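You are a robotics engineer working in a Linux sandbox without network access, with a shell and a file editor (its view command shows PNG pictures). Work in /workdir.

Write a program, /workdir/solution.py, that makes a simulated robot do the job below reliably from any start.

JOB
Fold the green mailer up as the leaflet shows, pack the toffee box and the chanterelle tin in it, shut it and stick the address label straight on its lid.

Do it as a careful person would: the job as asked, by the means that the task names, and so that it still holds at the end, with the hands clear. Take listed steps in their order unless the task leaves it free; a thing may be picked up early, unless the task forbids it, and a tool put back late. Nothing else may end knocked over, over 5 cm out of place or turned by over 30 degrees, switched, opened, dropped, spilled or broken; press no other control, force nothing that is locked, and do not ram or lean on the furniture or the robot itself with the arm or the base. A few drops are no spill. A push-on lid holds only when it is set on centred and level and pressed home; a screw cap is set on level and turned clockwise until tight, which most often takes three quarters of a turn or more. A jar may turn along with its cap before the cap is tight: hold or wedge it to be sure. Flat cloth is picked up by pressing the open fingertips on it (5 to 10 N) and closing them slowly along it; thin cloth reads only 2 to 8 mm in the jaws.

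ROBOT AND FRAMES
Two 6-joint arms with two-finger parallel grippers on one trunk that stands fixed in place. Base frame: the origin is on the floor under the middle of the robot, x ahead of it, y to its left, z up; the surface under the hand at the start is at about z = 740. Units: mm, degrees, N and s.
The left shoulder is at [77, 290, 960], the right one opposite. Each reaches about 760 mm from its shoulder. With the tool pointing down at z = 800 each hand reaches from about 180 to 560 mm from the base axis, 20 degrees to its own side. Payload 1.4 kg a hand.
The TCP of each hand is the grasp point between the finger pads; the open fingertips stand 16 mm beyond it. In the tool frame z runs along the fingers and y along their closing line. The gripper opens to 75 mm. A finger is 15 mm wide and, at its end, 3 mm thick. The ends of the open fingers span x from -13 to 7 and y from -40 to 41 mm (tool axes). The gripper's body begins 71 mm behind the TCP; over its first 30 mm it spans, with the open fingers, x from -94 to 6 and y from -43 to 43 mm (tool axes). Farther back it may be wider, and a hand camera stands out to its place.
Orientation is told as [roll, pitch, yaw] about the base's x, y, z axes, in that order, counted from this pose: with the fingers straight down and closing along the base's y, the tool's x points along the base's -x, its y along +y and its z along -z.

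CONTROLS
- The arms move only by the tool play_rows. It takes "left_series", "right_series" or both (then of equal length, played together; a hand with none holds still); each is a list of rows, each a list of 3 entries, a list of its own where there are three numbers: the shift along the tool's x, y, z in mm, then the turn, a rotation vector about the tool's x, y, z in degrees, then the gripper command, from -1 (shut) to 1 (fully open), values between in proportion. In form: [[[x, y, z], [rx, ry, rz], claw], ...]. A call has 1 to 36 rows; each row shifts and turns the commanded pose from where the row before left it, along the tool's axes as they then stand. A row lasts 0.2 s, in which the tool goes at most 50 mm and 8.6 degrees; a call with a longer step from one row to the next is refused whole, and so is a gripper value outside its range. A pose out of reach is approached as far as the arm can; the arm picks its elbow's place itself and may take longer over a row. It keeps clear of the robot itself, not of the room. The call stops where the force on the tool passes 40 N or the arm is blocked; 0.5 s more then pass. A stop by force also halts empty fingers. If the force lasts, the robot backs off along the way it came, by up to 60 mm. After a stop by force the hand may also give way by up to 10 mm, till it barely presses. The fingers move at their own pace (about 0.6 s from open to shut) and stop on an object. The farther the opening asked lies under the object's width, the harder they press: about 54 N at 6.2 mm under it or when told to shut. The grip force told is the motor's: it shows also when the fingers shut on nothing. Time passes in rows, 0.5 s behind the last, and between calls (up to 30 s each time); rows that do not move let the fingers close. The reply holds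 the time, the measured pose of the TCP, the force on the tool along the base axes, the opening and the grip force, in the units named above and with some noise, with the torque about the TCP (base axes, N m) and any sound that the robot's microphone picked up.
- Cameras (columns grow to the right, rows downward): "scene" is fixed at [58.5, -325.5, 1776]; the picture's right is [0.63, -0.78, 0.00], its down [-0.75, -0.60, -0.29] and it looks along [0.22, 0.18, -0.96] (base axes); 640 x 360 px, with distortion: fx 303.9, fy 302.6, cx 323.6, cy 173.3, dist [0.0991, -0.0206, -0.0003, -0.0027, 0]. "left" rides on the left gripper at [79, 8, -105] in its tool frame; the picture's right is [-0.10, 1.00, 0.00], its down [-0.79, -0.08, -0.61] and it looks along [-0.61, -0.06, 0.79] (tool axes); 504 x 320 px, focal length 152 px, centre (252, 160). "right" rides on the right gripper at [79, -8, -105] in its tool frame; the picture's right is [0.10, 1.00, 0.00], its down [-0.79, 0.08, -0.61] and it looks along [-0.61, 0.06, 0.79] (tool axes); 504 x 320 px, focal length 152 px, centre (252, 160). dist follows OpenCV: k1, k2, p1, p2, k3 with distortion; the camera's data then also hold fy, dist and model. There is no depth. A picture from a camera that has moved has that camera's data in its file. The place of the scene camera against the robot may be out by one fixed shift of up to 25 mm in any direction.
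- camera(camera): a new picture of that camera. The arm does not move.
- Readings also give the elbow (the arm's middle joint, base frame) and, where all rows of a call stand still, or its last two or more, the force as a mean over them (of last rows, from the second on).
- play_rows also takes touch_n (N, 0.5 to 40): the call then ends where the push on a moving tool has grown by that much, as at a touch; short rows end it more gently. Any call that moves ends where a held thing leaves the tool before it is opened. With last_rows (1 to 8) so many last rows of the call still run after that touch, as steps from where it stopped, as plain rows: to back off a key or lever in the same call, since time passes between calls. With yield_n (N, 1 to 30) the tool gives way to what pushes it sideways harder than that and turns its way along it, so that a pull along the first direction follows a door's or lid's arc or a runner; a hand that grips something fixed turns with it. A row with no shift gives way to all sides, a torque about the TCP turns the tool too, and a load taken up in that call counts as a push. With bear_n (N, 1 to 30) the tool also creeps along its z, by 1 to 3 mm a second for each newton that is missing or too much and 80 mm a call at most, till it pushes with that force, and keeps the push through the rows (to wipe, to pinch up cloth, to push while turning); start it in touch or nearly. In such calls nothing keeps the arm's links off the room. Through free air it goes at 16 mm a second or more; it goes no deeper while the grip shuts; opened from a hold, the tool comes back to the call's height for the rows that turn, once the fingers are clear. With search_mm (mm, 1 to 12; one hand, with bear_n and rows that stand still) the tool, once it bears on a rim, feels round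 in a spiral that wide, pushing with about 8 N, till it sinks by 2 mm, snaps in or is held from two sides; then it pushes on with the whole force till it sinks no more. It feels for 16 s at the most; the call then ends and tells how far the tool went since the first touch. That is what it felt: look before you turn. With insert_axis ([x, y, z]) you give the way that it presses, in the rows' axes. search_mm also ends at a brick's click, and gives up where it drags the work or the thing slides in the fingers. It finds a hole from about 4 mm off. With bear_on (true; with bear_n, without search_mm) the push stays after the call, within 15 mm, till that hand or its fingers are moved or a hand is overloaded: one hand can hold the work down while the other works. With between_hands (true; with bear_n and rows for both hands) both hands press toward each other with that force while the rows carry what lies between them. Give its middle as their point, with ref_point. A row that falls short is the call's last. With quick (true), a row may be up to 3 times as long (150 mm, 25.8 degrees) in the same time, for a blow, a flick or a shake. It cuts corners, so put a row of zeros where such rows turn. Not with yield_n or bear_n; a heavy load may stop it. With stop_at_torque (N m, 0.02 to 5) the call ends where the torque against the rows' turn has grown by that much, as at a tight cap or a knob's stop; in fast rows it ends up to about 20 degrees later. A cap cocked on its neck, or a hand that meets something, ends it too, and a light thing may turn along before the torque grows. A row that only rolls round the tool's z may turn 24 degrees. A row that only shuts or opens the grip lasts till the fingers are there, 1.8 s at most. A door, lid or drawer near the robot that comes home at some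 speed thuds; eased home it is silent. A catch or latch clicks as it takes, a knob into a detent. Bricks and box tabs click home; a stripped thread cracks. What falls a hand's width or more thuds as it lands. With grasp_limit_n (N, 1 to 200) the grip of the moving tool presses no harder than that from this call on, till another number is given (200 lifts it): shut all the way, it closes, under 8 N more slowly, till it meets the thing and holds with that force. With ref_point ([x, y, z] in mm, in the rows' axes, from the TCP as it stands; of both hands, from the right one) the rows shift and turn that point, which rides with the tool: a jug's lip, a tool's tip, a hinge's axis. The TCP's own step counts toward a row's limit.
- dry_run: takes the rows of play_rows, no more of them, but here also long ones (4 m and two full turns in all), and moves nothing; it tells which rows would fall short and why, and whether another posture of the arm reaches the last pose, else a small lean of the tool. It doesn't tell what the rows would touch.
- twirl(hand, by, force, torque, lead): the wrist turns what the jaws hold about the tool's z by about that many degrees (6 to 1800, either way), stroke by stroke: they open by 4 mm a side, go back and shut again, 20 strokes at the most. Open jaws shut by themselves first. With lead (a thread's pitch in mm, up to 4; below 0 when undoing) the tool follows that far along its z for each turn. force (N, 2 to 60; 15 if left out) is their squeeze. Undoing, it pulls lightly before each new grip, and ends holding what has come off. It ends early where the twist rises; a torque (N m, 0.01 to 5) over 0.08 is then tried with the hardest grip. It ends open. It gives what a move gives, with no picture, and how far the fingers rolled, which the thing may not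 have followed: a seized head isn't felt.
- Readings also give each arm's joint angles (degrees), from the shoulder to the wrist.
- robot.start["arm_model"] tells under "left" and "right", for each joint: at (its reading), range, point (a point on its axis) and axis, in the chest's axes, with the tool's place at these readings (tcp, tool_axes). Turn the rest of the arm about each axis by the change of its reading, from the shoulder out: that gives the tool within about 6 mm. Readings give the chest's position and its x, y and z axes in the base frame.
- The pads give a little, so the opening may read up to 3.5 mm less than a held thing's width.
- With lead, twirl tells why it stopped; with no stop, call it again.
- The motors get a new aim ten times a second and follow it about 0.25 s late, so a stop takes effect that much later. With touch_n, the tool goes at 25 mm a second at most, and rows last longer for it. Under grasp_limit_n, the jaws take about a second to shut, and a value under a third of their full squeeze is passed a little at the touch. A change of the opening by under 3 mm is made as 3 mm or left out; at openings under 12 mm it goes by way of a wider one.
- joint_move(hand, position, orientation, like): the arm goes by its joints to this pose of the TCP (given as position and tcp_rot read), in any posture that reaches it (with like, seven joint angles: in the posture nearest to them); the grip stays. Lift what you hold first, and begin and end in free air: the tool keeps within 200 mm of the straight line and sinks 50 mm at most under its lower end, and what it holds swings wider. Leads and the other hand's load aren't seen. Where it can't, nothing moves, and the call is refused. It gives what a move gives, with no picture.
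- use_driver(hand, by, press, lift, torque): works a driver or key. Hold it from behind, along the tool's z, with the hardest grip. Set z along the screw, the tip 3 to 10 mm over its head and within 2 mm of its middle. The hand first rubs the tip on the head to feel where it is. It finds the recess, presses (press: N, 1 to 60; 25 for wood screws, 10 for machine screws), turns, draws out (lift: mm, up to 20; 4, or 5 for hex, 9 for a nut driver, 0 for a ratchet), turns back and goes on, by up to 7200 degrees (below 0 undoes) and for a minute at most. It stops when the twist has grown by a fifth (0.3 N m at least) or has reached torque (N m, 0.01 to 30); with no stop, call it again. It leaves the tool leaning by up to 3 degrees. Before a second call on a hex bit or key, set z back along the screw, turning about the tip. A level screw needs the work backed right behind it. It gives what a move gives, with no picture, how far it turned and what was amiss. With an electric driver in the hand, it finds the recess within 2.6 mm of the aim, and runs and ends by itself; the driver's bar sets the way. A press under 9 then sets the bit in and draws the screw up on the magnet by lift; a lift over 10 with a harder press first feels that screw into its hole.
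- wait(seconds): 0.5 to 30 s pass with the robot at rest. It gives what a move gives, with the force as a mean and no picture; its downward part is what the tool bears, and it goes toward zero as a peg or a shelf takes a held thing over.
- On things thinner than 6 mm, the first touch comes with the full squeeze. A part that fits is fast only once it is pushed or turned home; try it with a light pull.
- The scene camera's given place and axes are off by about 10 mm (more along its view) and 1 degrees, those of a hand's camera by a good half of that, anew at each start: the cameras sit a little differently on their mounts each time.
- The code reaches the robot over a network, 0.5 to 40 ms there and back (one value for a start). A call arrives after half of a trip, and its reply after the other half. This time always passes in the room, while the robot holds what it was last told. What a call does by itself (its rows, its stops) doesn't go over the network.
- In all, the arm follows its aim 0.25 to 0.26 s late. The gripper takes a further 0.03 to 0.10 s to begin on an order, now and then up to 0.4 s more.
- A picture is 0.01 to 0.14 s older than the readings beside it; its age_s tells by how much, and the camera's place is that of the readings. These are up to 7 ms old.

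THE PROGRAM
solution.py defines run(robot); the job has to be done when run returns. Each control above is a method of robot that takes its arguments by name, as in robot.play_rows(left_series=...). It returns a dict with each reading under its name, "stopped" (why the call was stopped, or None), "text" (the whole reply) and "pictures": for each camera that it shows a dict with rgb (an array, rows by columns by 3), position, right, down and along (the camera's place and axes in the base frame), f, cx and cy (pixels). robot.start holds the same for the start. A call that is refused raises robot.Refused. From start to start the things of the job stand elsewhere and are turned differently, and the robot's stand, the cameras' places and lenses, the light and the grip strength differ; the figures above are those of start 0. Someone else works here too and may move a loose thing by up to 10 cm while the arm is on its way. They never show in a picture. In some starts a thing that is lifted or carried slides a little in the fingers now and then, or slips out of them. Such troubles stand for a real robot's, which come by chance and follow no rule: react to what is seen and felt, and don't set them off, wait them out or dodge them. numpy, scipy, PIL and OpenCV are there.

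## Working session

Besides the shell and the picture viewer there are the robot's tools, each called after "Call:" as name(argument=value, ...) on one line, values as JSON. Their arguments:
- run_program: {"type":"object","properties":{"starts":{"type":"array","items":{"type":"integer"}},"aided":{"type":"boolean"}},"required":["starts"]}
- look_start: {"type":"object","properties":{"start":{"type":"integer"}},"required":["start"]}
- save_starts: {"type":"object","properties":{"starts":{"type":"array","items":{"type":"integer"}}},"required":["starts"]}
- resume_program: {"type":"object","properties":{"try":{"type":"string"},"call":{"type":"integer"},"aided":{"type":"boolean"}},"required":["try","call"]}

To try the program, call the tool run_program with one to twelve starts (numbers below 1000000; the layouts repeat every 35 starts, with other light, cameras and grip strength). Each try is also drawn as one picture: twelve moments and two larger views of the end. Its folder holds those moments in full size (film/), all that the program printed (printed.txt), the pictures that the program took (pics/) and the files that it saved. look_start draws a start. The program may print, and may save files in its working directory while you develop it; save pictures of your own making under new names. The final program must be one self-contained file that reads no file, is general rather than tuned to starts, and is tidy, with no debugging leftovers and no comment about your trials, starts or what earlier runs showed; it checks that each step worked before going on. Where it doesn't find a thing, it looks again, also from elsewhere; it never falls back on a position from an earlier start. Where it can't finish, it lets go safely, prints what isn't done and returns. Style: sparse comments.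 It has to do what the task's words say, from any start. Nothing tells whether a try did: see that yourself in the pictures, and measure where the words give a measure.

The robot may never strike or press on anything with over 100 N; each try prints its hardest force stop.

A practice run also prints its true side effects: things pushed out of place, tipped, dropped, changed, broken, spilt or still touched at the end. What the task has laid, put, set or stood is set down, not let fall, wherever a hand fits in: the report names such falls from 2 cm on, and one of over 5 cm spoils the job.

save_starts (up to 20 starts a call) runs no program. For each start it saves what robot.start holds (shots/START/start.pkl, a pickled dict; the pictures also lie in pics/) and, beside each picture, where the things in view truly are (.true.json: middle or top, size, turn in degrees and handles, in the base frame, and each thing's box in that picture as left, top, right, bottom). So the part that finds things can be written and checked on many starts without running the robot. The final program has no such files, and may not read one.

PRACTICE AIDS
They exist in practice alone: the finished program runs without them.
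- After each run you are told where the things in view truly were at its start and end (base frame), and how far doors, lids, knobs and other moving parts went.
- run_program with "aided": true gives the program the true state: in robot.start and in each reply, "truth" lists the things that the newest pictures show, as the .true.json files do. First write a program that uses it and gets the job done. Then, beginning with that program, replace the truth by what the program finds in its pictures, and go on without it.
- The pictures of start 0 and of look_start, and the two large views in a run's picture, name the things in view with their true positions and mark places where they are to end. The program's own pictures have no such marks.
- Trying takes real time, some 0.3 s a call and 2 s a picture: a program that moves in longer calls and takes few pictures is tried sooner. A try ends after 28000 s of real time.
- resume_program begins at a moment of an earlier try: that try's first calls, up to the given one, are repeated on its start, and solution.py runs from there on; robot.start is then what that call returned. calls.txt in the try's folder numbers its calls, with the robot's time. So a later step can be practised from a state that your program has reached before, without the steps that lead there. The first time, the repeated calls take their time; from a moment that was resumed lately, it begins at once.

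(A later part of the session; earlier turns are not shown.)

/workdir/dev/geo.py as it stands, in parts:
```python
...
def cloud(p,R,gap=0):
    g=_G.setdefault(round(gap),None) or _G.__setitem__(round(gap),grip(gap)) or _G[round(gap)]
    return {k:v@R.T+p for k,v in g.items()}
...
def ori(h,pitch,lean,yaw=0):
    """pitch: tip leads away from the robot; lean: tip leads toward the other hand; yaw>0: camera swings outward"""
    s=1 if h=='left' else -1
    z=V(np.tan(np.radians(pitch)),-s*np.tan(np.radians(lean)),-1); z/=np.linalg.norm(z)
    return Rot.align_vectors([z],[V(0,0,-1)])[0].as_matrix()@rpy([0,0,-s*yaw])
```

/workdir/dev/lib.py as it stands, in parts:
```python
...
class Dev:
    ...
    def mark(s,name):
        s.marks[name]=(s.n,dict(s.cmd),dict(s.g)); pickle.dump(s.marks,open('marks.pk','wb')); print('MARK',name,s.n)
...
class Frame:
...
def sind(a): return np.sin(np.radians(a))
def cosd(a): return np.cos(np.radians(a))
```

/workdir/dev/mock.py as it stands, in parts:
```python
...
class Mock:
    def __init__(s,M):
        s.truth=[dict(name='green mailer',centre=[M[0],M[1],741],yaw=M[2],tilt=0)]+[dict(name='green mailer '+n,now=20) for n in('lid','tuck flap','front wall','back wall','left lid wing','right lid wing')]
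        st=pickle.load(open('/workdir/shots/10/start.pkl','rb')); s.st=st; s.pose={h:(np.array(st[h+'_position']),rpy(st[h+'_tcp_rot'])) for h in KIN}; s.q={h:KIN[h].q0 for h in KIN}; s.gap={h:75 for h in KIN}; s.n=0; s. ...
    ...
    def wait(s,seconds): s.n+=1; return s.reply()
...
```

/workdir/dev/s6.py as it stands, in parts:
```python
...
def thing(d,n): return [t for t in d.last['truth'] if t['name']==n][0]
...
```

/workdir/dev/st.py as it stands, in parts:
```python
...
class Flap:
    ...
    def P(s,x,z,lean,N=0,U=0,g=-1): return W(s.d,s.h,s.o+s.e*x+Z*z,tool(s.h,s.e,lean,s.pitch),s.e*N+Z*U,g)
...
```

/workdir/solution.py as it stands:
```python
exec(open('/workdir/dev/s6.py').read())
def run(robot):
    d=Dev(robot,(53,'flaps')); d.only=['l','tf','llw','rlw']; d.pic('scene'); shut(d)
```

```bash
cd /workdir
python3 - <<'E'
import json,cv2,numpy as np,glob
out=[]
for st,cam in ((28,'scene'),(21,'scene'),(17,'scene'),(19,'scene'),(14,'right'),(29,'right'),(21,'right'),(28,'right')):
    f=f'shots/{st}/pics/000_{cam}'
    T={t['name']:t for t in json.load(open(f+'.true.json'))['things']}
    if 'address label' not in T: print(st,cam,'no'); continue
    b=T['address label']['box']; im=cv2.imread(f+'.png'); c=((b[0]+b[2])/2,(b[1]+b[3])/2); s=max(b[2]-b[0],b[3]-b[1])*2.2
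    A=np.array([[300/s,0,150-c[0]*300/s],[0,300/s,150-c[1]*300/s]]); out.append(cv2.warpAffine(im,A,(300,300),flags=cv2.INTER_CUBIC)); print(st,T['address label'],T.get('label feeder'))
while len(out)%4: out.append(out[0]*0)
cv2.imwrite('/tmp/a.png',np.vstack([np.hstack(out[i:i+4]) for i in range(0,len(out),4)]))
E
```

```text
28 {'name': 'address label', 'centre': [548.0, -293.0, 815.0], 'size': [76.0, 114.0, 0.0], 'yaw': -81.0, 'tilt': 0, 'foot_top_z': [814.0, 816.0], 'box': [355, 278, 446, 334]} None
21 {'name': 'address label', 'centre': [234.0, -234.0, 815.0], 'size': [76.0, 114.0, 0.0], 'yaw': -96.0, 'tilt': 0, 'foot_top_z': [814.0, 816.0], 'box': [246, 285, 332, 338]} {'name': 'label feeder', 'centre': [260.0, -237.0, 777.0], 'size': [120.0, 118.0, 75.0], 'yaw': -96.0, 'tilt': 0, 'foot_top_z': [740.0, 815.0], 'box': [260, 279, 351, 362]}
17 {'name': 'address label', 'centre': [404.0, -374.0, 815.0], 'size': [76.0, 114.0, 0.0], 'yaw': -83.0, 'tilt': 0, 'foot_top_z': [814.0, 816.0], 'box': [313, 266, 409, 330]} {'name': 'label feeder', 'centre': [429.0, -371.0, 777.0], 'size': [120.0, 118.0, 75.0], 'yaw': -83.0, 'tilt': 0, 'foot_top_z': [740.0, 815.0], 'box': [326, 253, 435, 363]}
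19 {'name': 'address label', 'centre': [361.0, -477.0, 815.0], 'size': [76.0, 114.0, 0.0], 'yaw': -60.0, 'tilt': 0, 'foot_top_z': [814.0, 816.0], 'box': [388, 246, 458, 313]} None
14 {'name': 'address label', 'centre': [345.0, -230.0, 815.0], 'size': [76.0, 114.0, 0.0], 'yaw': -74.0, 'tilt': 0, 'foot_top_z': [814.0, 816.0], 'box': [64, 83, 156, 157]} {'name': 'label feeder', 'centre': [370.0, -222.0, 777.0], 'size': [120.0, 118.0, 75.0], 'yaw': -74.0, 'tilt': 0, 'foot_top_z': [740.0, 815.0], 'box': [72, 93, 188, 168]}
29 {'name': 'address label', 'centre': [376.0, -217.0, 815.0], 'size': [76.0, 114.0, 0.0], 'yaw': -92.0, 'tilt': 0, 'foot_top_z': [814.0, 816.0], 'box': [98, 126, 161, 174]} {'name': 'label feeder', 'centre': [402.0, -218.0, 777.0], 'size': [120.0, 118.0, 75.0], 'yaw': -92.0, 'tilt': 0, 'foot_top_z': [740.0, 815.0], 'box': [97, 123, 183, 182]}
21 {'name': 'address label', 'centre': [234.0, -234.0, 815.0], 'size': [76.0, 114.0, 0.0], 'yaw': -96.0, 'tilt': 0, 'foot_top_z': [814.0, 816.0], 'box': [90, 1, 165, 108]} {'name': 'label feeder', 'centre': [260.0, -237.0, 777.0], 'size': [120.0, 118.0, 75.0], 'yaw': -96.0, 'tilt': 0, 'foot_top_z': [740.0, 815.0], 'box': [85, 24, 193, 125]}
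28 {'name': 'address label', 'centre': [548.0, -293.0, 815.0], 'size': [76.0, 114.0, 0.0], 'yaw': -81.0, 'tilt': 0, 'foot_top_z': [814.0, 816.0], 'box': [130, 175, 156, 188]} None
```

View /tmp/a.png

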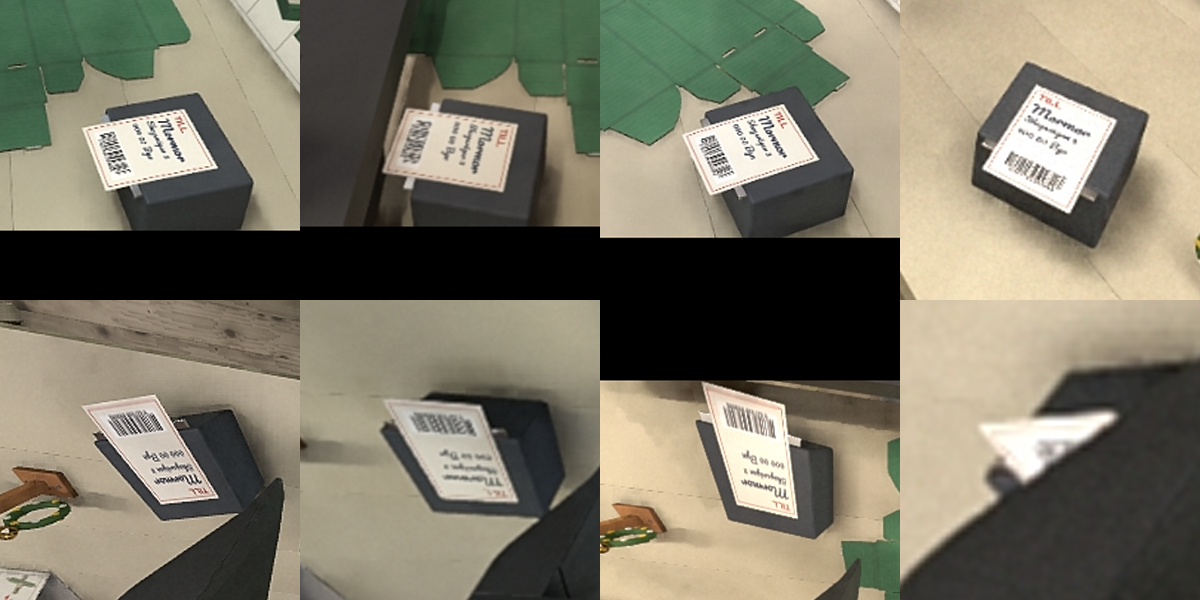

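```bash
cd /workdir; grep -l leaflet shots/*/pics/*.true.json | head; ls /tmp/*.png; grep -rn "leaflet" runs/00*/solution.py | head -5; ls runs | head -20
```

```text
/tmp/a.png
/tmp/all.png
/tmp/all2.png
/tmp/c10.png
/tmp/c20.png
/tmp/c27.png
/tmp/c3.png
/tmp/s0_left.png
/tmp/s0_right.png
/tmp/s0_scene.png
004_start16
005_start0
006_start0
007_start28
008_start28
009_start28
010_start28
011_start28
012_start28
013_start28
014_start28
015_start28
016_start28
017_start28
018_start28
019_start10
020_start10
021_start19
022_start10
023_start10
```

```bash
cd /workdir; ls runs/004_start16/pics runs/005_start0/pics runs/006_start0/pics | grep png | tr '\n' ' '; python3 - <<'E'
import cv2,glob,numpy as np
fs=sorted(glob.glob('/workdir/runs/00[456]_*/pics/*.png'))
ims=[cv2.resize(cv2.imread(f),(252,160)) for f in fs][:20]
for i,f in zip(ims,fs): cv2.putText(i,f.split('/')[-3][:3]+f.split('/')[-1][:5],(3,14),0,.5,(0,255,255))
while len(ims)%5: ims.append(ims[0]*0)
cv2.imwrite('/tmp/a.png',np.vstack([np.hstack(ims[i:i+5]) for i in range(0,len(ims),5)]))
E
```

```text
000_left.png 000_right.png 000_scene.png 003_right.png 005_right.png 014_scene.png 000_left.png 000_right.png 000_scene.png 005_right.png 007_right.png 009_right.png 011_right.png 013_right.png 015_right.png 017_right.png 020_right.png 000_left.png 000_right.png 000_scene.png 003_right.png 005_right.png 010_left.png 013_left.png 015_left.png 017_left.png 
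```

View /tmp/a.png

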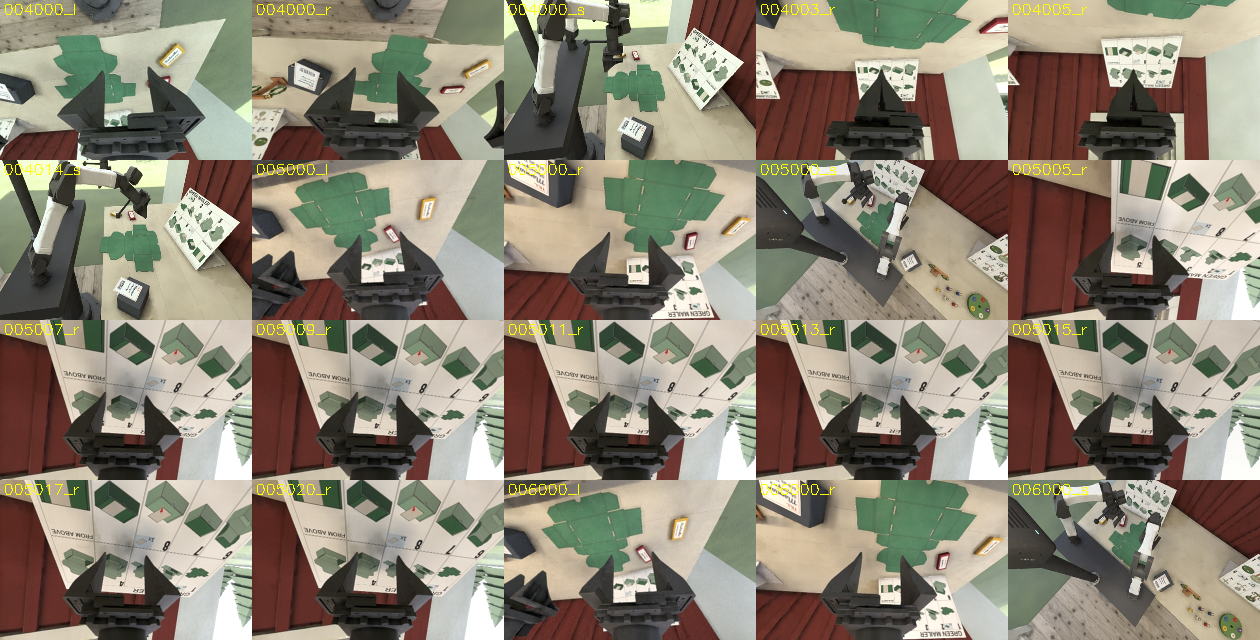

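```bash
cd /workdir; python3 - <<'E'
import cv2,numpy as np
a=cv2.imread('runs/004_start16/pics/014_scene.png')[40:240,400:620]; a=cv2.resize(a,None,fx=2.5,fy=2.5,interpolation=cv2.INTER_CUBIC)
b=cv2.imread('runs/005_start0/pics/005_right.png')[::-1,::-1][120:320,0:400]; b=cv2.resize(b,(750,500),interpolation=cv2.INTER_CUBIC)
cv2.imwrite('/tmp/a.png',np.hstack([a,b]))
E
```

```text
(no output)
```

View /tmp/a.png

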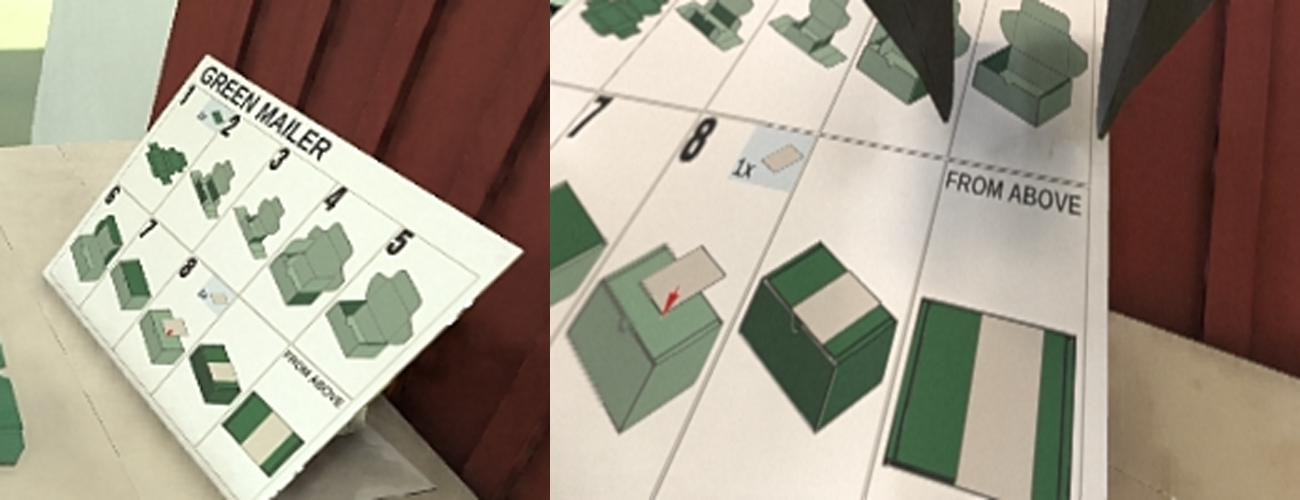

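```bash
cd /workdir; cat > /tmp/pl.py <<'E'
import pickle,cv2,numpy as np,sys
out=[]
for st in (21,12,16,0):
    p=pickle.load(open(f'shots/{st}/start.pkl','rb'))['pictures']['scene']; im=p['rgb'][:,:,::-1].copy(); im=(255*(im/255.)**.6).astype(np.uint8)
    R=np.array([p['right'],p['down'],p['along']]); K=np.array([[p['f'],0,p['cx']],[0,p.get('fy',p['f']),p['cy']],[0,0,1]])
    def pr(P): return cv2.projectPoints((np.array(P,float)-p['position'])@R.T,np.zeros(3),np.zeros(3),K,np.array(p.get('dist',[0]*5),float))[0][:,0]
    X,Y,Z0,Z1=[float(a) for a in sys.argv[1:5]]
    for a,b in (((X,-Y,Z1),(X,Y,Z1)),((X,-Y,Z0),(X,Y,Z0)),((X,-Y,Z0),(X,-Y,Z1)),((X,Y,Z0),(X,Y,Z1)),((X,-Y,Z1),(-X,-Y,Z1)),((X,Y,Z1),(-X,Y,Z1))):
        for q in pr(np.linspace(a,b,25)): cv2.circle(im,tuple(int(v) for v in q),1,(0,0,255),-1)
    out.append(im)
cv2.imwrite('/tmp/a.png',np.vstack([np.hstack(out[:2]),np.hstack(out[2:])]))
E
python3 /tmp/pl.py 160 400 790 890
```

```text
(no output)
```

View /tmp/a.png

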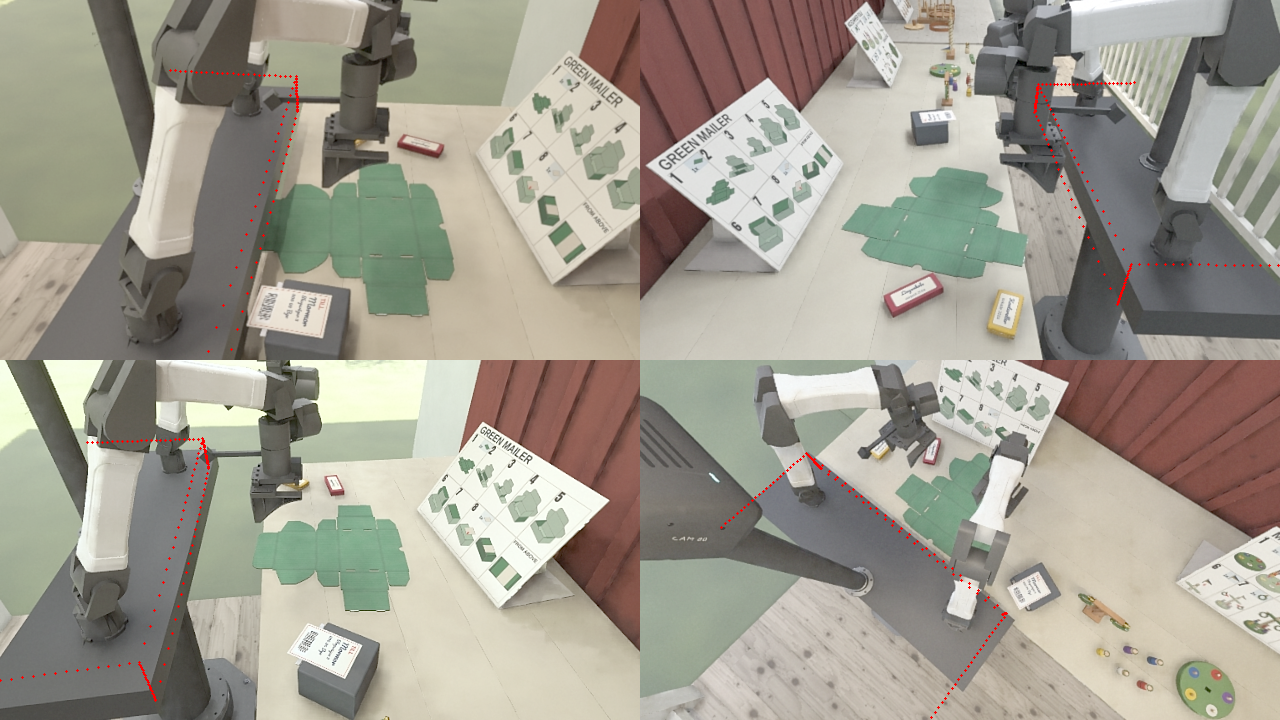

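```bash
cd /workdir; cat > /tmp/tri.py <<'E'
import pickle,cv2,numpy as np
def ray(st,q):
    p=pickle.load(open(f'shots/{st}/start.pkl','rb'))['pictures']['scene']; R=np.array([p['right'],p['down'],p['along']]); K=np.array([[p['f'],0,p['cx']],[0,p.get('fy',p['f']),p['cy']],[0,0,1]])
    n=cv2.undistortPoints(np.array([[q]],float),K,np.array(p.get('dist',[0]*5),float))[0,0]; d=np.r_[n,1]@R; return np.array(p['position']),d/np.linalg.norm(d)
def tri(L):
    A=0;b=0
    for st,q in L: o,d=ray(st,q); P=np.eye(3)-np.outer(d,d); A=A+P; b=b+P@o
    return np.linalg.solve(A,b).round()
print(tri([(16,(147,322)),(0,(373,260))]),tri([(16,(207,89)),(0,(166,97)),(21,(293,86)),(12,(488,311))]))
for st,q in((16,(155,343)),(12,(482,335))):
    o,d=ray(st,q); print([(o+d*(z-o[2])/d[2]).round() for z in(820,800,780,760)])
exec(open('/workdir/dev/geo.py').read()); k=KIN['right']; print(k.P,k.A,np.degrees(k.lim),np.degrees(k.q0),k.p,sep='\n')
E
python3 /tmp/tri.py
```

```text
[ 164. -423.  868.] [156. 441. 836.]
[array([ 170., -423.,  820.]), array([ 163., -410.,  800.]), array([ 156., -397.,  780.]), array([ 148., -385.,  760.])]
[array([189., 477., 820.]), array([180., 464., 800.]), array([170., 451., 780.]), array([161., 438., 760.])]
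[[  60.1 -300.   919.1]
 [  76.7 -288.8  960. ]
 [ 154.7 -236.5 1206.7]
 [ 363.9  -95.9 1196.2]
 [ 396.9  -73.8 1122.4]
 [ 364.1  -95.5 1086.9]]
[[ 0.   0.   1. ]
 [-0.6  0.8  0. ]
 [-0.6  0.8  0. ]
 [-0.6  0.8  0. ]
 [-0.8 -0.6 -0. ]
 [ 0.   0.  -1. ]]
[[-148.  173.]
 [ -88.  118.]
 [   2.  175.]
 [ -88.   88.]
 [   2.  178.]
 [-118.  118.]]
[33.9 20.8 85.3 73.6 89.7 33.8]
[320.2 -94.8 955.9]
```

```bash
cd /workdir; cat > /tmp/lab.py <<'E'
exec(open('/workdir/dev/geo.py').read())
import json,glob
def labR(yaw,psi,beta,flip):
    F=rot([0,0,1],yaw+90); z=V(cosd(psi),sind(psi),0); y=V(0,0,flip); return F@rot([0,1,0],beta)@np.c_[np.cross(y,z),y,z]
def boxd(Q,lo,hi): return np.linalg.norm(np.maximum(np.maximum(lo-Q,Q-hi),0),axis=1).min()
def test(c,yaw,psi,beta,flip):
    F=rot([0,0,1],yaw+90); R=labR(yaw,psi,beta,flip); at=V(*c)+F@(V(-33,0,0)+rot([0,1,0],beta)@V(-9,-np.interp(psi,[20,60],[0,24]),0)); p=at-R@TIP
    k=KIN['right']; q,m,j=k.ik(p,R)
    if m<4: return 'k%d'%j if m>-900 else '--'
    Q=np.vstack(list(cloud(p,R,16).values())); P=k.fk(q,True)[2]; A=np.vstack([np.linspace(P[2],P[3],8),np.linspace(P[3],P[4],3)])
    if min(boxd(Q,V(-200,-430,785),V(162,430,852)),boxd(A,V(-200,-430,785),V(162,430,852))-40)<12: return 'pl'
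    if min((np.hypot(Q[:,0]-60,Q[:,1]+300)-45).min(),np.hypot(A[:,0]-60,A[:,1]+300).min()-85)<20: return 'bs'
    if Q[:,2].min()<750: return 'tb'
    if boxd((Q-c)@F,V(-33,-60,-75),V(85,60,0))<2: return 'fd'
    return 'OK'
if __name__=='__main__':
  opts=[(0,20,1),(0,45,1),(0,60,1),(0,45,-1),(45,20,1),(45,45,1),(45,20,-1),(45,45,-1),(70,0,-1),(70,30,-1),(90,0,-1),(90,45,-1),(60,60,-1),(30,70,-1)]
  print(' '*20,*[f'{a}/{b}{"+-"[c<0]}'.ljust(6) for a,b,c in opts])
  for st in range(35):
    T={}
    for f in glob.glob(f'/workdir/shots/{st}/pics/*.true.json'):
        for t in json.load(open(f))['things']: T[t['name']]=t
    t=T['address label']; print(f"{st:2d} {t['centre'][0]:4.0f} {t['centre'][1]:5.0f} {t['yaw']:5.0f} ",*[test(t['centre'],t['yaw'],*o).ljust(6) for o in opts])
  print(labR(-90,0,45,1),labR(-90,90,0,-1))
E
python3 /tmp/lab.py
```

```text
                     0/20+  0/45+  0/60+  0/45-  45/20+ 45/45+ 45/20- 45/45- 70/0-  70/30- 90/0-  90/45- 60/60- 30/70-
 0  268  -418  -113  k2     k3     pl     k3     pl     pl     k6     k6     k6     k6     k2     k6     k6     k6    
 1  240  -363  -107  k4     k3     k3     k3     pl     pl     k2     k6     k2     k6     k2     k6     k6     k6    
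 2  485  -396   -53  OK     OK     OK     k6     --     --     k6     k6     --     --     --     --     --     k6    
 3  464  -414   -82  OK     OK     OK     bs     OK     OK     k6     k6     k5     k6     --     --     k6     k6    
 4  598  -357   -74  OK     OK     OK     OK     --     --     k6     k6     k5     --     --     --     --     k6    
 5  403  -365  -118  k4     bs     bs     bs     k4     OK     k4     bs     k4     k6     k4     k6     k6     bs    
 6  399  -291   -70  k4     bs     bs     bs     OK     OK     k6     k6     k5     k6     k4     k6     k6     k6    
 7  392  -425  -105  k4     bs     bs     bs     OK     OK     k6     k6     k5     k6     k5     k6     k6     bs    
 8  452  -413  -103  k4     bs     bs     bs     OK     OK     k6     k6     k5     k6     k5     k6     k6     bs    
 9  361  -348   -53  pl     bs     bs     k6     k4     k4     k6     k6     k4     k6     --     k6     k6     k6    
10  569  -438   -77  OK     OK     OK     k6     --     --     k6     k6     k5     --     --     --     --     k6    
11  299  -443  -107  k4     pl     bs     k3     pl     OK     k2     k6     k2     k6     k2     k6     k6     k6    
12  533  -354   -76  OK     OK     OK     OK     OK     OK     k6     k6     k5     --     --     --     k6     k6    
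13  394  -426   -70  OK     OK     bs     k6     k4     k4     k6     k6     k5     k6     --     --     k6     k6    
14  345  -230   -74  k4     k3     bs     k3     pl     OK     k6     k6     k4     k6     k4     k6     k6     bs    
15  372  -274   -96  k4     k3     bs     bs     pl     OK     k4     k6     k2     k6     k5     k6     k6     bs    
16  437  -359  -123  k4     bs     bs     bs     k4     OK     k4     bs     k4     OK     k4     k4     bs     bs    
17  404  -374   -83  OK     bs     bs     bs     OK     OK     k6     k6     k5     k6     k4     k6     k6     k6    
18  614  -210   -65  OK     OK     OK     OK     OK     --     k6     k6     --     --     --     --     --     k6    
19  361  -477   -60  OK     OK     OK     k6     --     --     k6     k6     --     --     --     --     k6     k6    
20  399  -331   -88  k4     bs     bs     bs     OK     OK     k6     k6     k5     k6     k4     k6     k6     k6    
21  234  -234   -96  k6     k6     k6     pl     pl     pl     --     k6     k3     k6     k2     k5     k6     k3    
22  337  -423   -93  k3     bs     bs     k3     pl     OK     k6     k6     k2     k6     k6     k6     k6     k6    
23  516  -381  -119  k4     bs     bs     OK     OK     OK     k4     OK     k4     OK     k4     k5     OK     OK    
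24  553  -372   -72  OK     OK     OK     k6     --     --     k6     k6     k5     --     --     --     --     k6    
25  314  -314  -106  k3     k3     bs     k3     pl     pl     k2     k6     k3     k4     k2     k6     k6     bs    
26  405  -388   -52  OK     OK     OK     k6     --     k4     k6     k6     --     --     --     --     k6     k6    
27  398  -362  -126  k4     k6     k6     bs     k4     OK     k4     k3     k4     pl     k4     k4     bs     bs    
28  548  -293   -81  OK     OK     OK     OK     OK     OK     k6     k6     k5     k6     --     --     k6     OK    
29  376  -217   -92  k4     k3     bs     bs     pl     OK     k4     k3     k4     k6     k4     k4     k6     bs    
30  309  -405  -121  k3     k3     bs     k3     pl     pl     k2     k6     k3     k6     k2     k6     k6     bs    
31  538  -251   -90  OK     OK     OK     OK     OK     OK     OK     OK     k4     k6     k5     k6     k6     OK    
32  372  -348  -111  k4     k3     bs     bs     pl     OK     k2     bs     k2     k6     k2     k6     k6     bs    
33  550  -446   -69  OK     OK     OK     k6     --     --     k6     k6     --     --     --     --     --     k6    
34  597  -203  -117  OK     k6     k6     OK     OK     OK     OK     OK     k4     OK     k4     k4     OK     OK    
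[[ 0.   0.7  0.7]
 [ 1.   0.   0. ]
 [ 0.   0.7 -0.7]] [[ 1.  0.  0.]
 [-0.  0.  1.]
 [ 0. -1.  0.]]
```

```bash
cd /workdir; cat > /tmp/lab2.py <<'E'
import sys; sys.argv=['x']; __name__='x'
exec(open('/tmp/lab.py').read())
def seed(k,h,p,R):
    q=k.q0.copy(); w=p-R@V(44,0,166)*V(1,1,1); q[0]=np.arctan2(w[1]-k.P[0][1],w[0]-k.P[0][0]); q[5]=0; return q
def test(c,yaw,psi,beta,flip,h='right'):
    F=rot([0,0,1],yaw+90); R=labR(yaw,psi,beta,flip); at=V(*c)+F@(V(-33,0,0)+rot([0,1,0],beta)@V(-9,-np.interp(psi,[-60,-20,20,60],[-24,0,0,24]),0)); p=at-R@TIP
    k=KIN[h]; q,m,j=k.ik(p,R,seed(k,h,p,R))
    if m<4: return 0
    Q=np.vstack(list(cloud(p,R,16).values())); P=k.fk(q,True)[2]; A=np.vstack([np.linspace(P[2],P[3],8),np.linspace(P[3],P[4],3)])
    if min(boxd(Q,V(-200,-430,785),V(162,430,852)),boxd(A,V(-200,-430,785),V(162,430,852))-40)<10: return 0
    U=np.linspace(P[0]-V(0,0,60),P[1],4),np.linspace(P[1],P[2],8)[:6]; U=np.vstack(U)
    if np.linalg.norm(Q[::7,None]-U,axis=2).min()<60 or np.linalg.norm(A[4:,None]-U,axis=2).min()<95: return 0
    if Q[:,2].min()<750: return 0
    if boxd((Q-c)@F,V(-33,-60,-75),V(85,60,0))<2: return 0
    return 1
for st in range(35):
    T={}
    for f in glob.glob(f'/workdir/shots/{st}/pics/*.true.json'):
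        for t in json.load(open(f))['things']: T[t['name']]=t
    t=T['address label']; s=''
    for h,psi,fl in(('right',0,1),('right',0,-1),('right',25,1),('right',45,1),('right',60,1),('left',-45,1),('left',-45,-1),('left',-80,1)):
        s+=' '+''.join('#' if test(t['centre'],t['yaw'],psi,b,fl,h) else '.' for b in(0,15,30,45,60,75,90))
    print(f"{st:2d} {t['centre'][0]:4.0f} {t['centre'][1]:5.0f} {t['yaw']:5.0f} ",s)
E
python3 /tmp/lab2.py
```

```text
 0  268  -418  -113   ......# ......# .....## .....## ..###.. ....... ..#.... .......
 1  240  -363  -107   ......# ......# ....... ....... ....... ......# ....... .......
 2  485  -396   -53   .###### ....... ..###.. ....... ....... ....... ....... .......
 3  464  -414   -82   .###### ...#### .###### ..###.. ....... ....... ....... .......
 4  598  -357   -74   .#####. .###### #####.. ....... ....... ....... ....... .......
 5  403  -365  -118   .....## ....### .....## ...#### ..###.. ....... ####... .......
 6  399  -291   -70   ....### .....## .###### .###### ....... ..##### ....... ...#...
 7  392  -425  -105   ....### ....### ...#### .###### ..###.. ....... ###.... .......
 8  452  -413  -103   ...#### ....### .###### .###### ..###.. ....... .##.... .......
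 9  361  -348   -53   ..##### ....... .###### ....... ....... ....... ....... .......
10  569  -438   -77   .#####. .##.... #####.. ....... ....... ....... ....... .......
11  299  -443  -107   .....## .....## ....### ..##### ..###.. ....... ....... .......
12  533  -354   -76   .###### ..##### .#####. .###... ....... ....... .#..... ...#...
13  394  -426   -70   .###### ....... .###### ....... ....... ....... ....... .......
14  345  -230   -74   .....## .....## ....### ..##### ..###.. ...#### ....... .......
15  372  -274   -96   .....## .....## .....## ...#### ..###.. ....### ....... .......
16  437  -359  -123   ....### ...#### ....### ....### ..###.. ....... ####... .......
17  404  -374   -83   ....### .....## .###### .###### ....... ....... .#..... .......
18  614  -210   -65   .#####. .###### #####.. .##.... ....... .##.... ##..... .###...
19  361  -477   -60   .###### ....... ...#### ....... ....... ....... ....... .......
20  399  -331   -88   ....### .....## ...#### .###### ..###.. ...###. ##..... .......
21  234  -234   -96   ....... ......# ....... ....... ....... ......# ....... .......
22  337  -423   -93   ....### .....## ..##### .###### ....... ....... ....... .......
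23  516  -381  -119   ...#### .###### ..##### ..##### ..###.. ....... ....... .......
24  553  -372   -72   .###### .##...# ######. ....... ....... ....... ....... .......
25  314  -314  -106   ......# .....## ......# ....### ...##.. .....## ..#.... .......
26  405  -388   -52   .###### ....... ..##### ....... ....... ....... ....... .......
27  398  -362  -126   .....## ...#### .....## .....## ...##.. ....... ####... .......
28  548  -293   -81   ..##### ..##### .###### .#####. ....... .###... ##..... ...#...
29  376  -217   -92   .....## ....### .....## ....### ..###.. ...#### ....... .......
30  309  -405  -121   .....## .....## .....## .....## ....... ....... ..##... .......
31  538  -251   -90   ..##### ..##### .###### .###### ..###.. ..###.. ###.... ...#...
32  372  -348  -111   .....## .....## .....## ...#### ..###.. ....... ###.... .......
33  550  -446   -69   .###### .#..... .###... ....... ....... ....... ....... .......
34  597  -203  -117   .#..... ######. .##.... ..###.. ..##... ...#... ###.... .......
```

```bash
cd /workdir
cat > dev/s7.py <<'E'
exec(open('/workdir/dev/s6.py').read())
def lab(d):
    t=[t for t in d.last['truth'] if t['name']=='address label']; f=[t for t in d.last['truth'] if t['name']=='label feeder']
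    print(f'[{d.n}]',[(x['centre'],x['yaw'],x['tilt'],x['foot_top_z']) for x in t+f],'F',d.F('right'),'gap',d.last['right_finger_gap'])
def peel(d):
    h='right'; t=thing(d,'address label'); L=Frame(t['centre'],t['yaw']); L.c=L.P(-33,0,75)
    def P(x,z,beta,gap): return W(d,h,L.P(x,0,z),L.R@ori(h,90-beta,0,90),g=gp(gap),pt=TIP+V(0,gap/2,0)*sg)
    sg=np.sign(-(ori(h,0,0,90)[:,1])[0])
    d.jgo(h,*P(-45,40,50,50)); d.pic('right','a'); mv(d,h,P(-40,-20,50,50),P(-12,-20,50,50),step=10); d.pic('right','b'); d.pic('scene','b'); lab(d); d.mark('b')
    mv(d,h,P(-10,-10,50,40),P(-8,0,50,25),P(-6,4,50,12),P(-5,5,50,0),step=4); d.wait(1); d.pic('right','c'); d.pic('scene','c'); lab(d); d.mark('c')
    for i,(x,z) in enumerate(((-5,20),(5,50),(15,80),(15,120),(15,170))):
        mv(d,h,P(x,z,50,0),step=6); d.pic('scene',f'd{i}'); lab(d)
    d.pic('right','e'); d.mark('e')
E
cat > solution.py <<'E'
exec(open('/workdir/dev/s7.py').read())
def run(robot):
    d=Dev(robot); peel(d)
E
sed -i "s/s.truth=\[dict(name='green mailer',/s.truth=[dict(name='address label',centre=[548,-293,815],yaw=-81,tilt=0,foot_top_z=0),dict(name='green mailer',/" dev/mock.py; python3 dev/mock.py 390 -7 -85
```

```text
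ok 20
```

Call:
run_program(starts=[28], aided=true)

```text
start 28: the program ran to its end; ended at 19 s after 20 calls; force stops 0; side effects: parcel label is still touched; picture: runs/060_start28/film.png
truly, at the start (base frame, mm): green mailer middle [390.0, -7.0, 741.0], turned -85.0 degrees; toffee box middle [438.0, 402.0, 749.0], turned 180.0 degrees; green mailer inside top [394.0, -7.0, 743.0], turned -85.0 degrees; chanterelle tin middle [559.0, 314.0, 749.0], turned 11.0 degrees; address label middle [548.0, -293.0, 815.0], turned -81.0 degrees; green mailer left inner wall middle [374.0, 183.0, 741.0], turned to 0.0 degrees (shut 90.0, open 0.0); green mailer right front ear middle [314.0, -129.0, 741.0], turned to -0.0 degrees (shut 90.0, open 0.0); green mailer left wall top middle [377.0, 150.0, 741.0], turned to 0.0 degrees (shut 90.0, open 0.0); green mailer left outer wall middle [380.0, 117.0, 741.0], turned to -0.0 degrees (shut 90.0, open 0.0); green mailer front wall middle [304.0, -14.0, 741.0], turned to 0.0 degrees (shut 90.0, open 0.0); green mailer right outer wall middle [400.0, -131.0, 741.0], turned to -0.0 degrees (shut 90.0, open 0.0); green mailer right wall top middle [403.0, -164.0, 741.0], turned to 0.0 degrees (shut 90.0, open 0.0); green mailer left back ear middle [466.0, 115.0, 741.0], turned to 0.0 degrees (shut 90.0, open 0.0); green mailer left front ear middle [295.0, 100.0, 741.0], turned to -0.0 degrees (shut 90.0, open 0.0); green mailer right inner wall middle [406.0, -198.0, 741.0], turned to 0.0 degrees (shut 90.0, open 0.0); green mailer right back ear middle [485.0, -114.0, 741.0], turned to 0.0 degrees (shut 90.0, open 0.0)
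truly, at the end (base frame, mm): green mailer middle [390.0, -7.0, 741.0], turned -85.0 degrees; toffee box middle [438.0, 402.0, 749.0], turned 180.0 degrees; green mailer inside top [394.0, -7.0, 743.0], turned -85.0 degrees; chanterelle tin middle [559.0, 314.0, 749.0], turned 11.0 degrees; address label middle [546.0, -293.0, 957.0], turned -83.0 degrees; green mailer left inner wall middle [374.0, 183.0, 741.0], turned to 0.0 degrees (shut 90.0, open 0.0); green mailer left wall top middle [377.0, 150.0, 741.0], turned to 0.0 degrees (shut 90.0, open 0.0); green mailer left outer wall middle [380.0, 117.0, 741.0], turned to -0.0 degrees (shut 90.0, open 0.0); label feeder middle [574.0, -289.0, 777.0], turned -82.0 degrees; green mailer left back ear middle [466.0, 115.0, 741.0], turned to 0.0 degrees (shut 90.0, open 0.0); green mailer left front ear middle [295.0, 100.0, 741.0], turned to -0.0 degrees (shut 90.0, open 0.0); green mailer left lid wing middle [554.0, 112.0, 741.0], turned to 0.0 degrees (shut 90.0, open 0.0); green mailer right inner wall middle [406.0, -198.0, 741.0], turned to 0.0 degrees (shut 90.0, open 0.0); green mailer back wall middle [477.0, 0.0, 741.0], turned to -0.0 degrees (shut 90.0, open 0.0); green mailer front wall middle [304.0, -14.0, 741.0], turned to 0.0 degrees (shut 90.0, open 0.0); green mailer right wall top middle [403.0, -164.0, 741.0], turned to 0.0 degrees (shut 90.0, open 0.0)
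truly, parts that move: green mailer left inner wall turns from 90 (shut) to 0 (open) degrees: 0 at the start, 0 to 0 on the way, 0 at the end; green mailer right front ear turns from 90 (shut) to 0 (open) degrees: -0 at the start, -0 to -0 on the way, -0 at the end; green mailer left wall top turns from 90 (shut) to 0 (open) degrees: 0 at the start, 0 to 0 on the way, 0 at the end; green mailer left outer wall turns from 90 (shut) to 0 (open) degrees: -0 at the start, -0 to -0 on the way, -0 at the end; green mailer front wall turns from 90 (shut) to 0 (open) degrees: 0 at the start, 0 to 0 on the way, 0 at the end; green mailer right outer wall turns from 90 (shut) to 0 (open) degrees: -0 at the start, -0 to -0 on the way, -0 at the end; green mailer right wall top turns from 90 (shut) to 0 (open) degrees: 0 at the start, 0 to 0 on the way, 0 at the end; green mailer left back ear turns from 90 (shut) to 0 (open) degrees: 0 at the start, 0 to 0 on the way, 0 at the end
[5] [([548.0, -293.0, 815.0], -81.0, 0, [814.0, 816.0]), ([573.0, -289.0, 777.0], -81.0, 0, [740.0, 815.0])] F [-1.7 -0.2  1. ] gap 50.1
MARK b 5
[9] [([554.0, -292.0, 831.0], -82.0, 4, [815.0, 846.0]), ([574.0, -289.0, 777.0], -82.0, 0, [740.0, 815.0])] F [0.4 0.  0. ] gap 0.3
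MARK c 9
[11] [([545.0, -293.0, 835.0], -83.0, 14, [815.0, 854.0]), ([574.0, -289.0, 777.0], -82.0, 0, [740.0, 815.0])] F [ 0.4  1.  -2.1] gap 0.3
[13] [([550.0, -293.0, 850.0], -83.0, 36, [815.0, 884.0]), ([574.0, -289.0, 777.0], -82.0, 0, [740.0, 815.0])] F [ 0.   0.3 -1.8] gap 0.3
[15] [([546.0, -293.0, 866.0], -83.0, 57, [818.0, 914.0]), ([574.0, -289.0, 777.0], -82.0, 0, [740.0, 815.0])] F [ 0.9  0.6 -1.1] gap 0.3
[17] [([545.0, -293.0, 907.0], -83.0, 58, [859.0, 955.0]), ([574.0, -289.0, 777.0], -82.0, 0, [740.0, 815.0])] F [ 3.7  1.1 -0.5] gap 0.3
[19] [([546.0, -293.0, 957.0], -83.0, 58, [909.0, 1005.0]), ([574.0, -289.0, 777.0], -82.0, 0, [740.0, 815.0])] F [-2.1 -0.6 -1.7] gap 0.3
MARK e 20
```

```bash
cd /workdir; python3 dev/view.py 60 1.3 4 'b_scene@300,160,540,360' 'c_scene@300,160,540,360' 'd[0124]_scene@300,160,540,360' '[ce]_right@130,30,370,230'
```

```text
/workdir/runs/060_start28 8 (520, 1248, 3)
```

View /tmp/a.png

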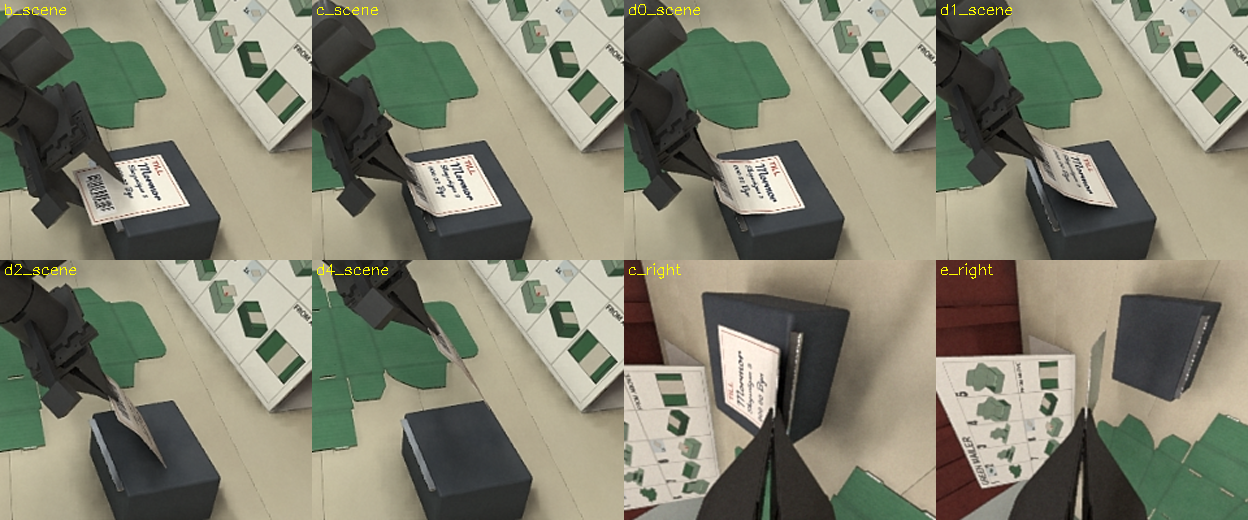

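```bash
cd /workdir
cat >> dev/s7.py <<'E'
def peel(d,beta=65,yw=-90):
    h='right'; t=thing(d,'address label'); L=Frame(t['centre'],t['yaw']); L.c=L.P(-33,0,75)
    def P(x,z,gap): return W(d,h,L.P(x,0,z),L.R@ori(h,90-beta,0,yw),g=gp(gap),pt=TIP+V(0,gap/2,0)*sg)
    sg=np.sign(-(ori(h,0,0,yw)[:,1])[0])
    d.jgo(h,*P(-45,70,50)); mv(d,h,P(-38,-18,60),P(-18,-18,60),step=10); lab(d)
    mv(d,h,P(-14,-8,50),P(-10,0,35),P(-6,5,20),P(-4,7,10),P(-3,7,0),step=4); d.wait(1); d.pic('right','c'); lab(d)
    mv(d,h,P(-3,20,0),P(10,50,0),P(35,85,0),P(35,130,0),step=8); d.pic('scene','d'); lab(d); d.mark('peeled')
def twist(d,M,N):
    h='left'; C=lambda t,z,F=0:(lambda f:W(d,h,f.P(0,0,z),f.R@ori(h,0,0,45),(0,0,-F),1))(Frame(M.c+(N.c-M.c)*t,(np.degrees(np.arctan2(M.R[1,0],M.R[0,0]))*(1-t)+np.degrees(np.arctan2(N.R[1,0],N.R[0,0]))*t)-90))
    d.jgo(h,*C(0,110)); mv(d,h,C(0,70),C(0,64,8),step=8); mv(d,h,*[C(t,64,8) for t in np.linspace(0,1,9)[1:]],step=15,ang=5); mv(d,h,C(1,110)); mv(d,h,W(d,h,N.P(170,0,150),ori(h,10,20,0))); print(d.ang())
def lay(d,beta=65,yw=-90):
    h='right'; H='left'; M=MF(d)
    R=M.R@ori(h,90-beta,0,yw); P=lambda v,z,R=R,gap=0,u=-19:W(d,h,M.P(v,u,z),R,g=gp(gap))
    d.jgo(h,*P(15,175)); d.pic('scene'); t=thing(d,'address label'); lab(d); c=M.R.T@(V(*t['centre'])-M.c); far=c+57*V(cosd(t['tilt']),0,-sind(t['tilt'])); print('far',far)
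    e=V(57,-19,63)-far; v0,u0,z0=15+e[0],-19+e[1],175+e[2]
    mv(d,h,P(v0,z0+8,u=u0),P(v0,z0-3,u=u0),step=5); d.pic('scene','touch'); lab(d); d.mark('touch')
    for k,(dv,z) in enumerate(((-10,138),(-24,116),(-36,95),(-44,80))):
        mv(d,h,P(v0+dv,z,u=u0),step=6); d.pic('scene',f'lay{k}'); lab(d)
    d.mark('laid')
    Q=lambda v,z,F=0,gap=50:W(d,H,M.P(v,-19,z),M.R@rot([0,0,1],180)@ori(H,0,0,0)@np.eye(3) if 0 else M.R@rot([0,1,0],35)@rpy([0,0,-90]),(0,0,-F))
    d.jgo(H,*Q(60,120)); mv(d,H,Q(35,70),Q(35,63,6),step=8); d.pic('scene','press'); lab(d)
    mv(d,h,P(v0-44,80,u=u0,gap=20)); d.pic('scene','open'); lab(d); mv(d,h,P(v0-60,80,u=u0,gap=20),P(v0-90,130,u=u0,gap=20),step=6); d.pic('scene','away'); lab(d); d.mark('away')
    mv(d,H,Q(-50,63,6),step=10); mv(d,H,Q(-50,100),Q(150,150)); d.pic('scene','end'); lab(d)
E
cat > solution.py <<'E'
exec(open('/workdir/dev/s7.py').read())
def run(robot):
    d=Dev(robot,(59,'shut')); d.only=['l']; d.pic('scene'); M=MF(d); mv(d,'right',W(d,'right',V(450,-280,930),ori('right',10,10,0))); twist(d,M,Frame((410,-30),-15)); d.pic('scene'); peel(d); lay(d)
E
sed -i "s/centre=\[548,-293,815\],yaw=-81/centre=[569,-438,815],yaw=-77/" dev/mock.py; python3 dev/mock.py 407 -31 -83 2>&1 | head -4; echo; sed -i "s/centre=\[569,-438,815\],yaw=-77/centre=[435,0,860],yaw=-15/" dev/mock.py;  python3 dev/mock.py 410 -30 -15
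```

```text
!! 217 {'left': (-999, 'J4', array([408., -32., 866.]), array([  0.,   0., -38.]))} hands 99
!! 218 {'left': (-999, 'J4', array([408., -32., 859.]), array([  0.,   0., -38.]))} hands 99
!! 232 {'right': (-21, 'J6', array([349., 116., 928.]), array([ 25.,   0., -83.]))} hands 14
!! 233 {'right': (-999, 'J6', array([298., 241., 927.]), array([ 25.,   0., -83.]))} hands 1
ok 251
```

```bash
cd /workdir; sed -i "s/f.R@ori(h,0,0,45),(0,0,-F),1)/f.R@rpy([0,-22,-85]),(0,0,-F),1)/" dev/s7.py; python3 dev/mock.py 407 -31 -83 2>&1 | head -2
```

```text
Traceback (most recent call last):
  File "/workdir/dev/mock.py", line 31, in <module>
```

```bash
cd /workdir; sed -i "s/centre=\[435,0,860\],yaw=-15/centre=[569,-438,815],yaw=-77/" dev/mock.py; python3 dev/mock.py 407 -31 -83 2>&1 | tail -4 | cut -c1-250
```

```text
  File "/workdir/dev/mock.py", line 18, in play_rows
    p,R=s.pose[h]; t,w,g=x[i]; assert np.linalg.norm(t)<=50 and np.linalg.norm(w)<=8.6,(s.n,h,x[i])
                                      ^^^^^^^^^^^^^^^^^^^^^^^^^^^^^^^^^^^^^^^^^^^^^^^^
AssertionError: (244, 'left', [[-97.42912115232157, 53.25741801324839, -46.4473182780312], [6.402873560324115, 6.248641589260041, 4.509188154407366], -1.0])
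```

```bash
cd /workdir; python3 dev/mock.py 407 -31 -83 2>&1 | grep '!!' | head -2 | cut -c1-200
```

```text
!! 232 {'right': (-21, 'J6', array([349., 116., 928.]), array([ 25.,   0., -83.]))} hands 14
!! 233 {'right': (-999, 'J6', array([298., 241., 927.]), array([ 25.,   0., -83.]))} hands 1
```

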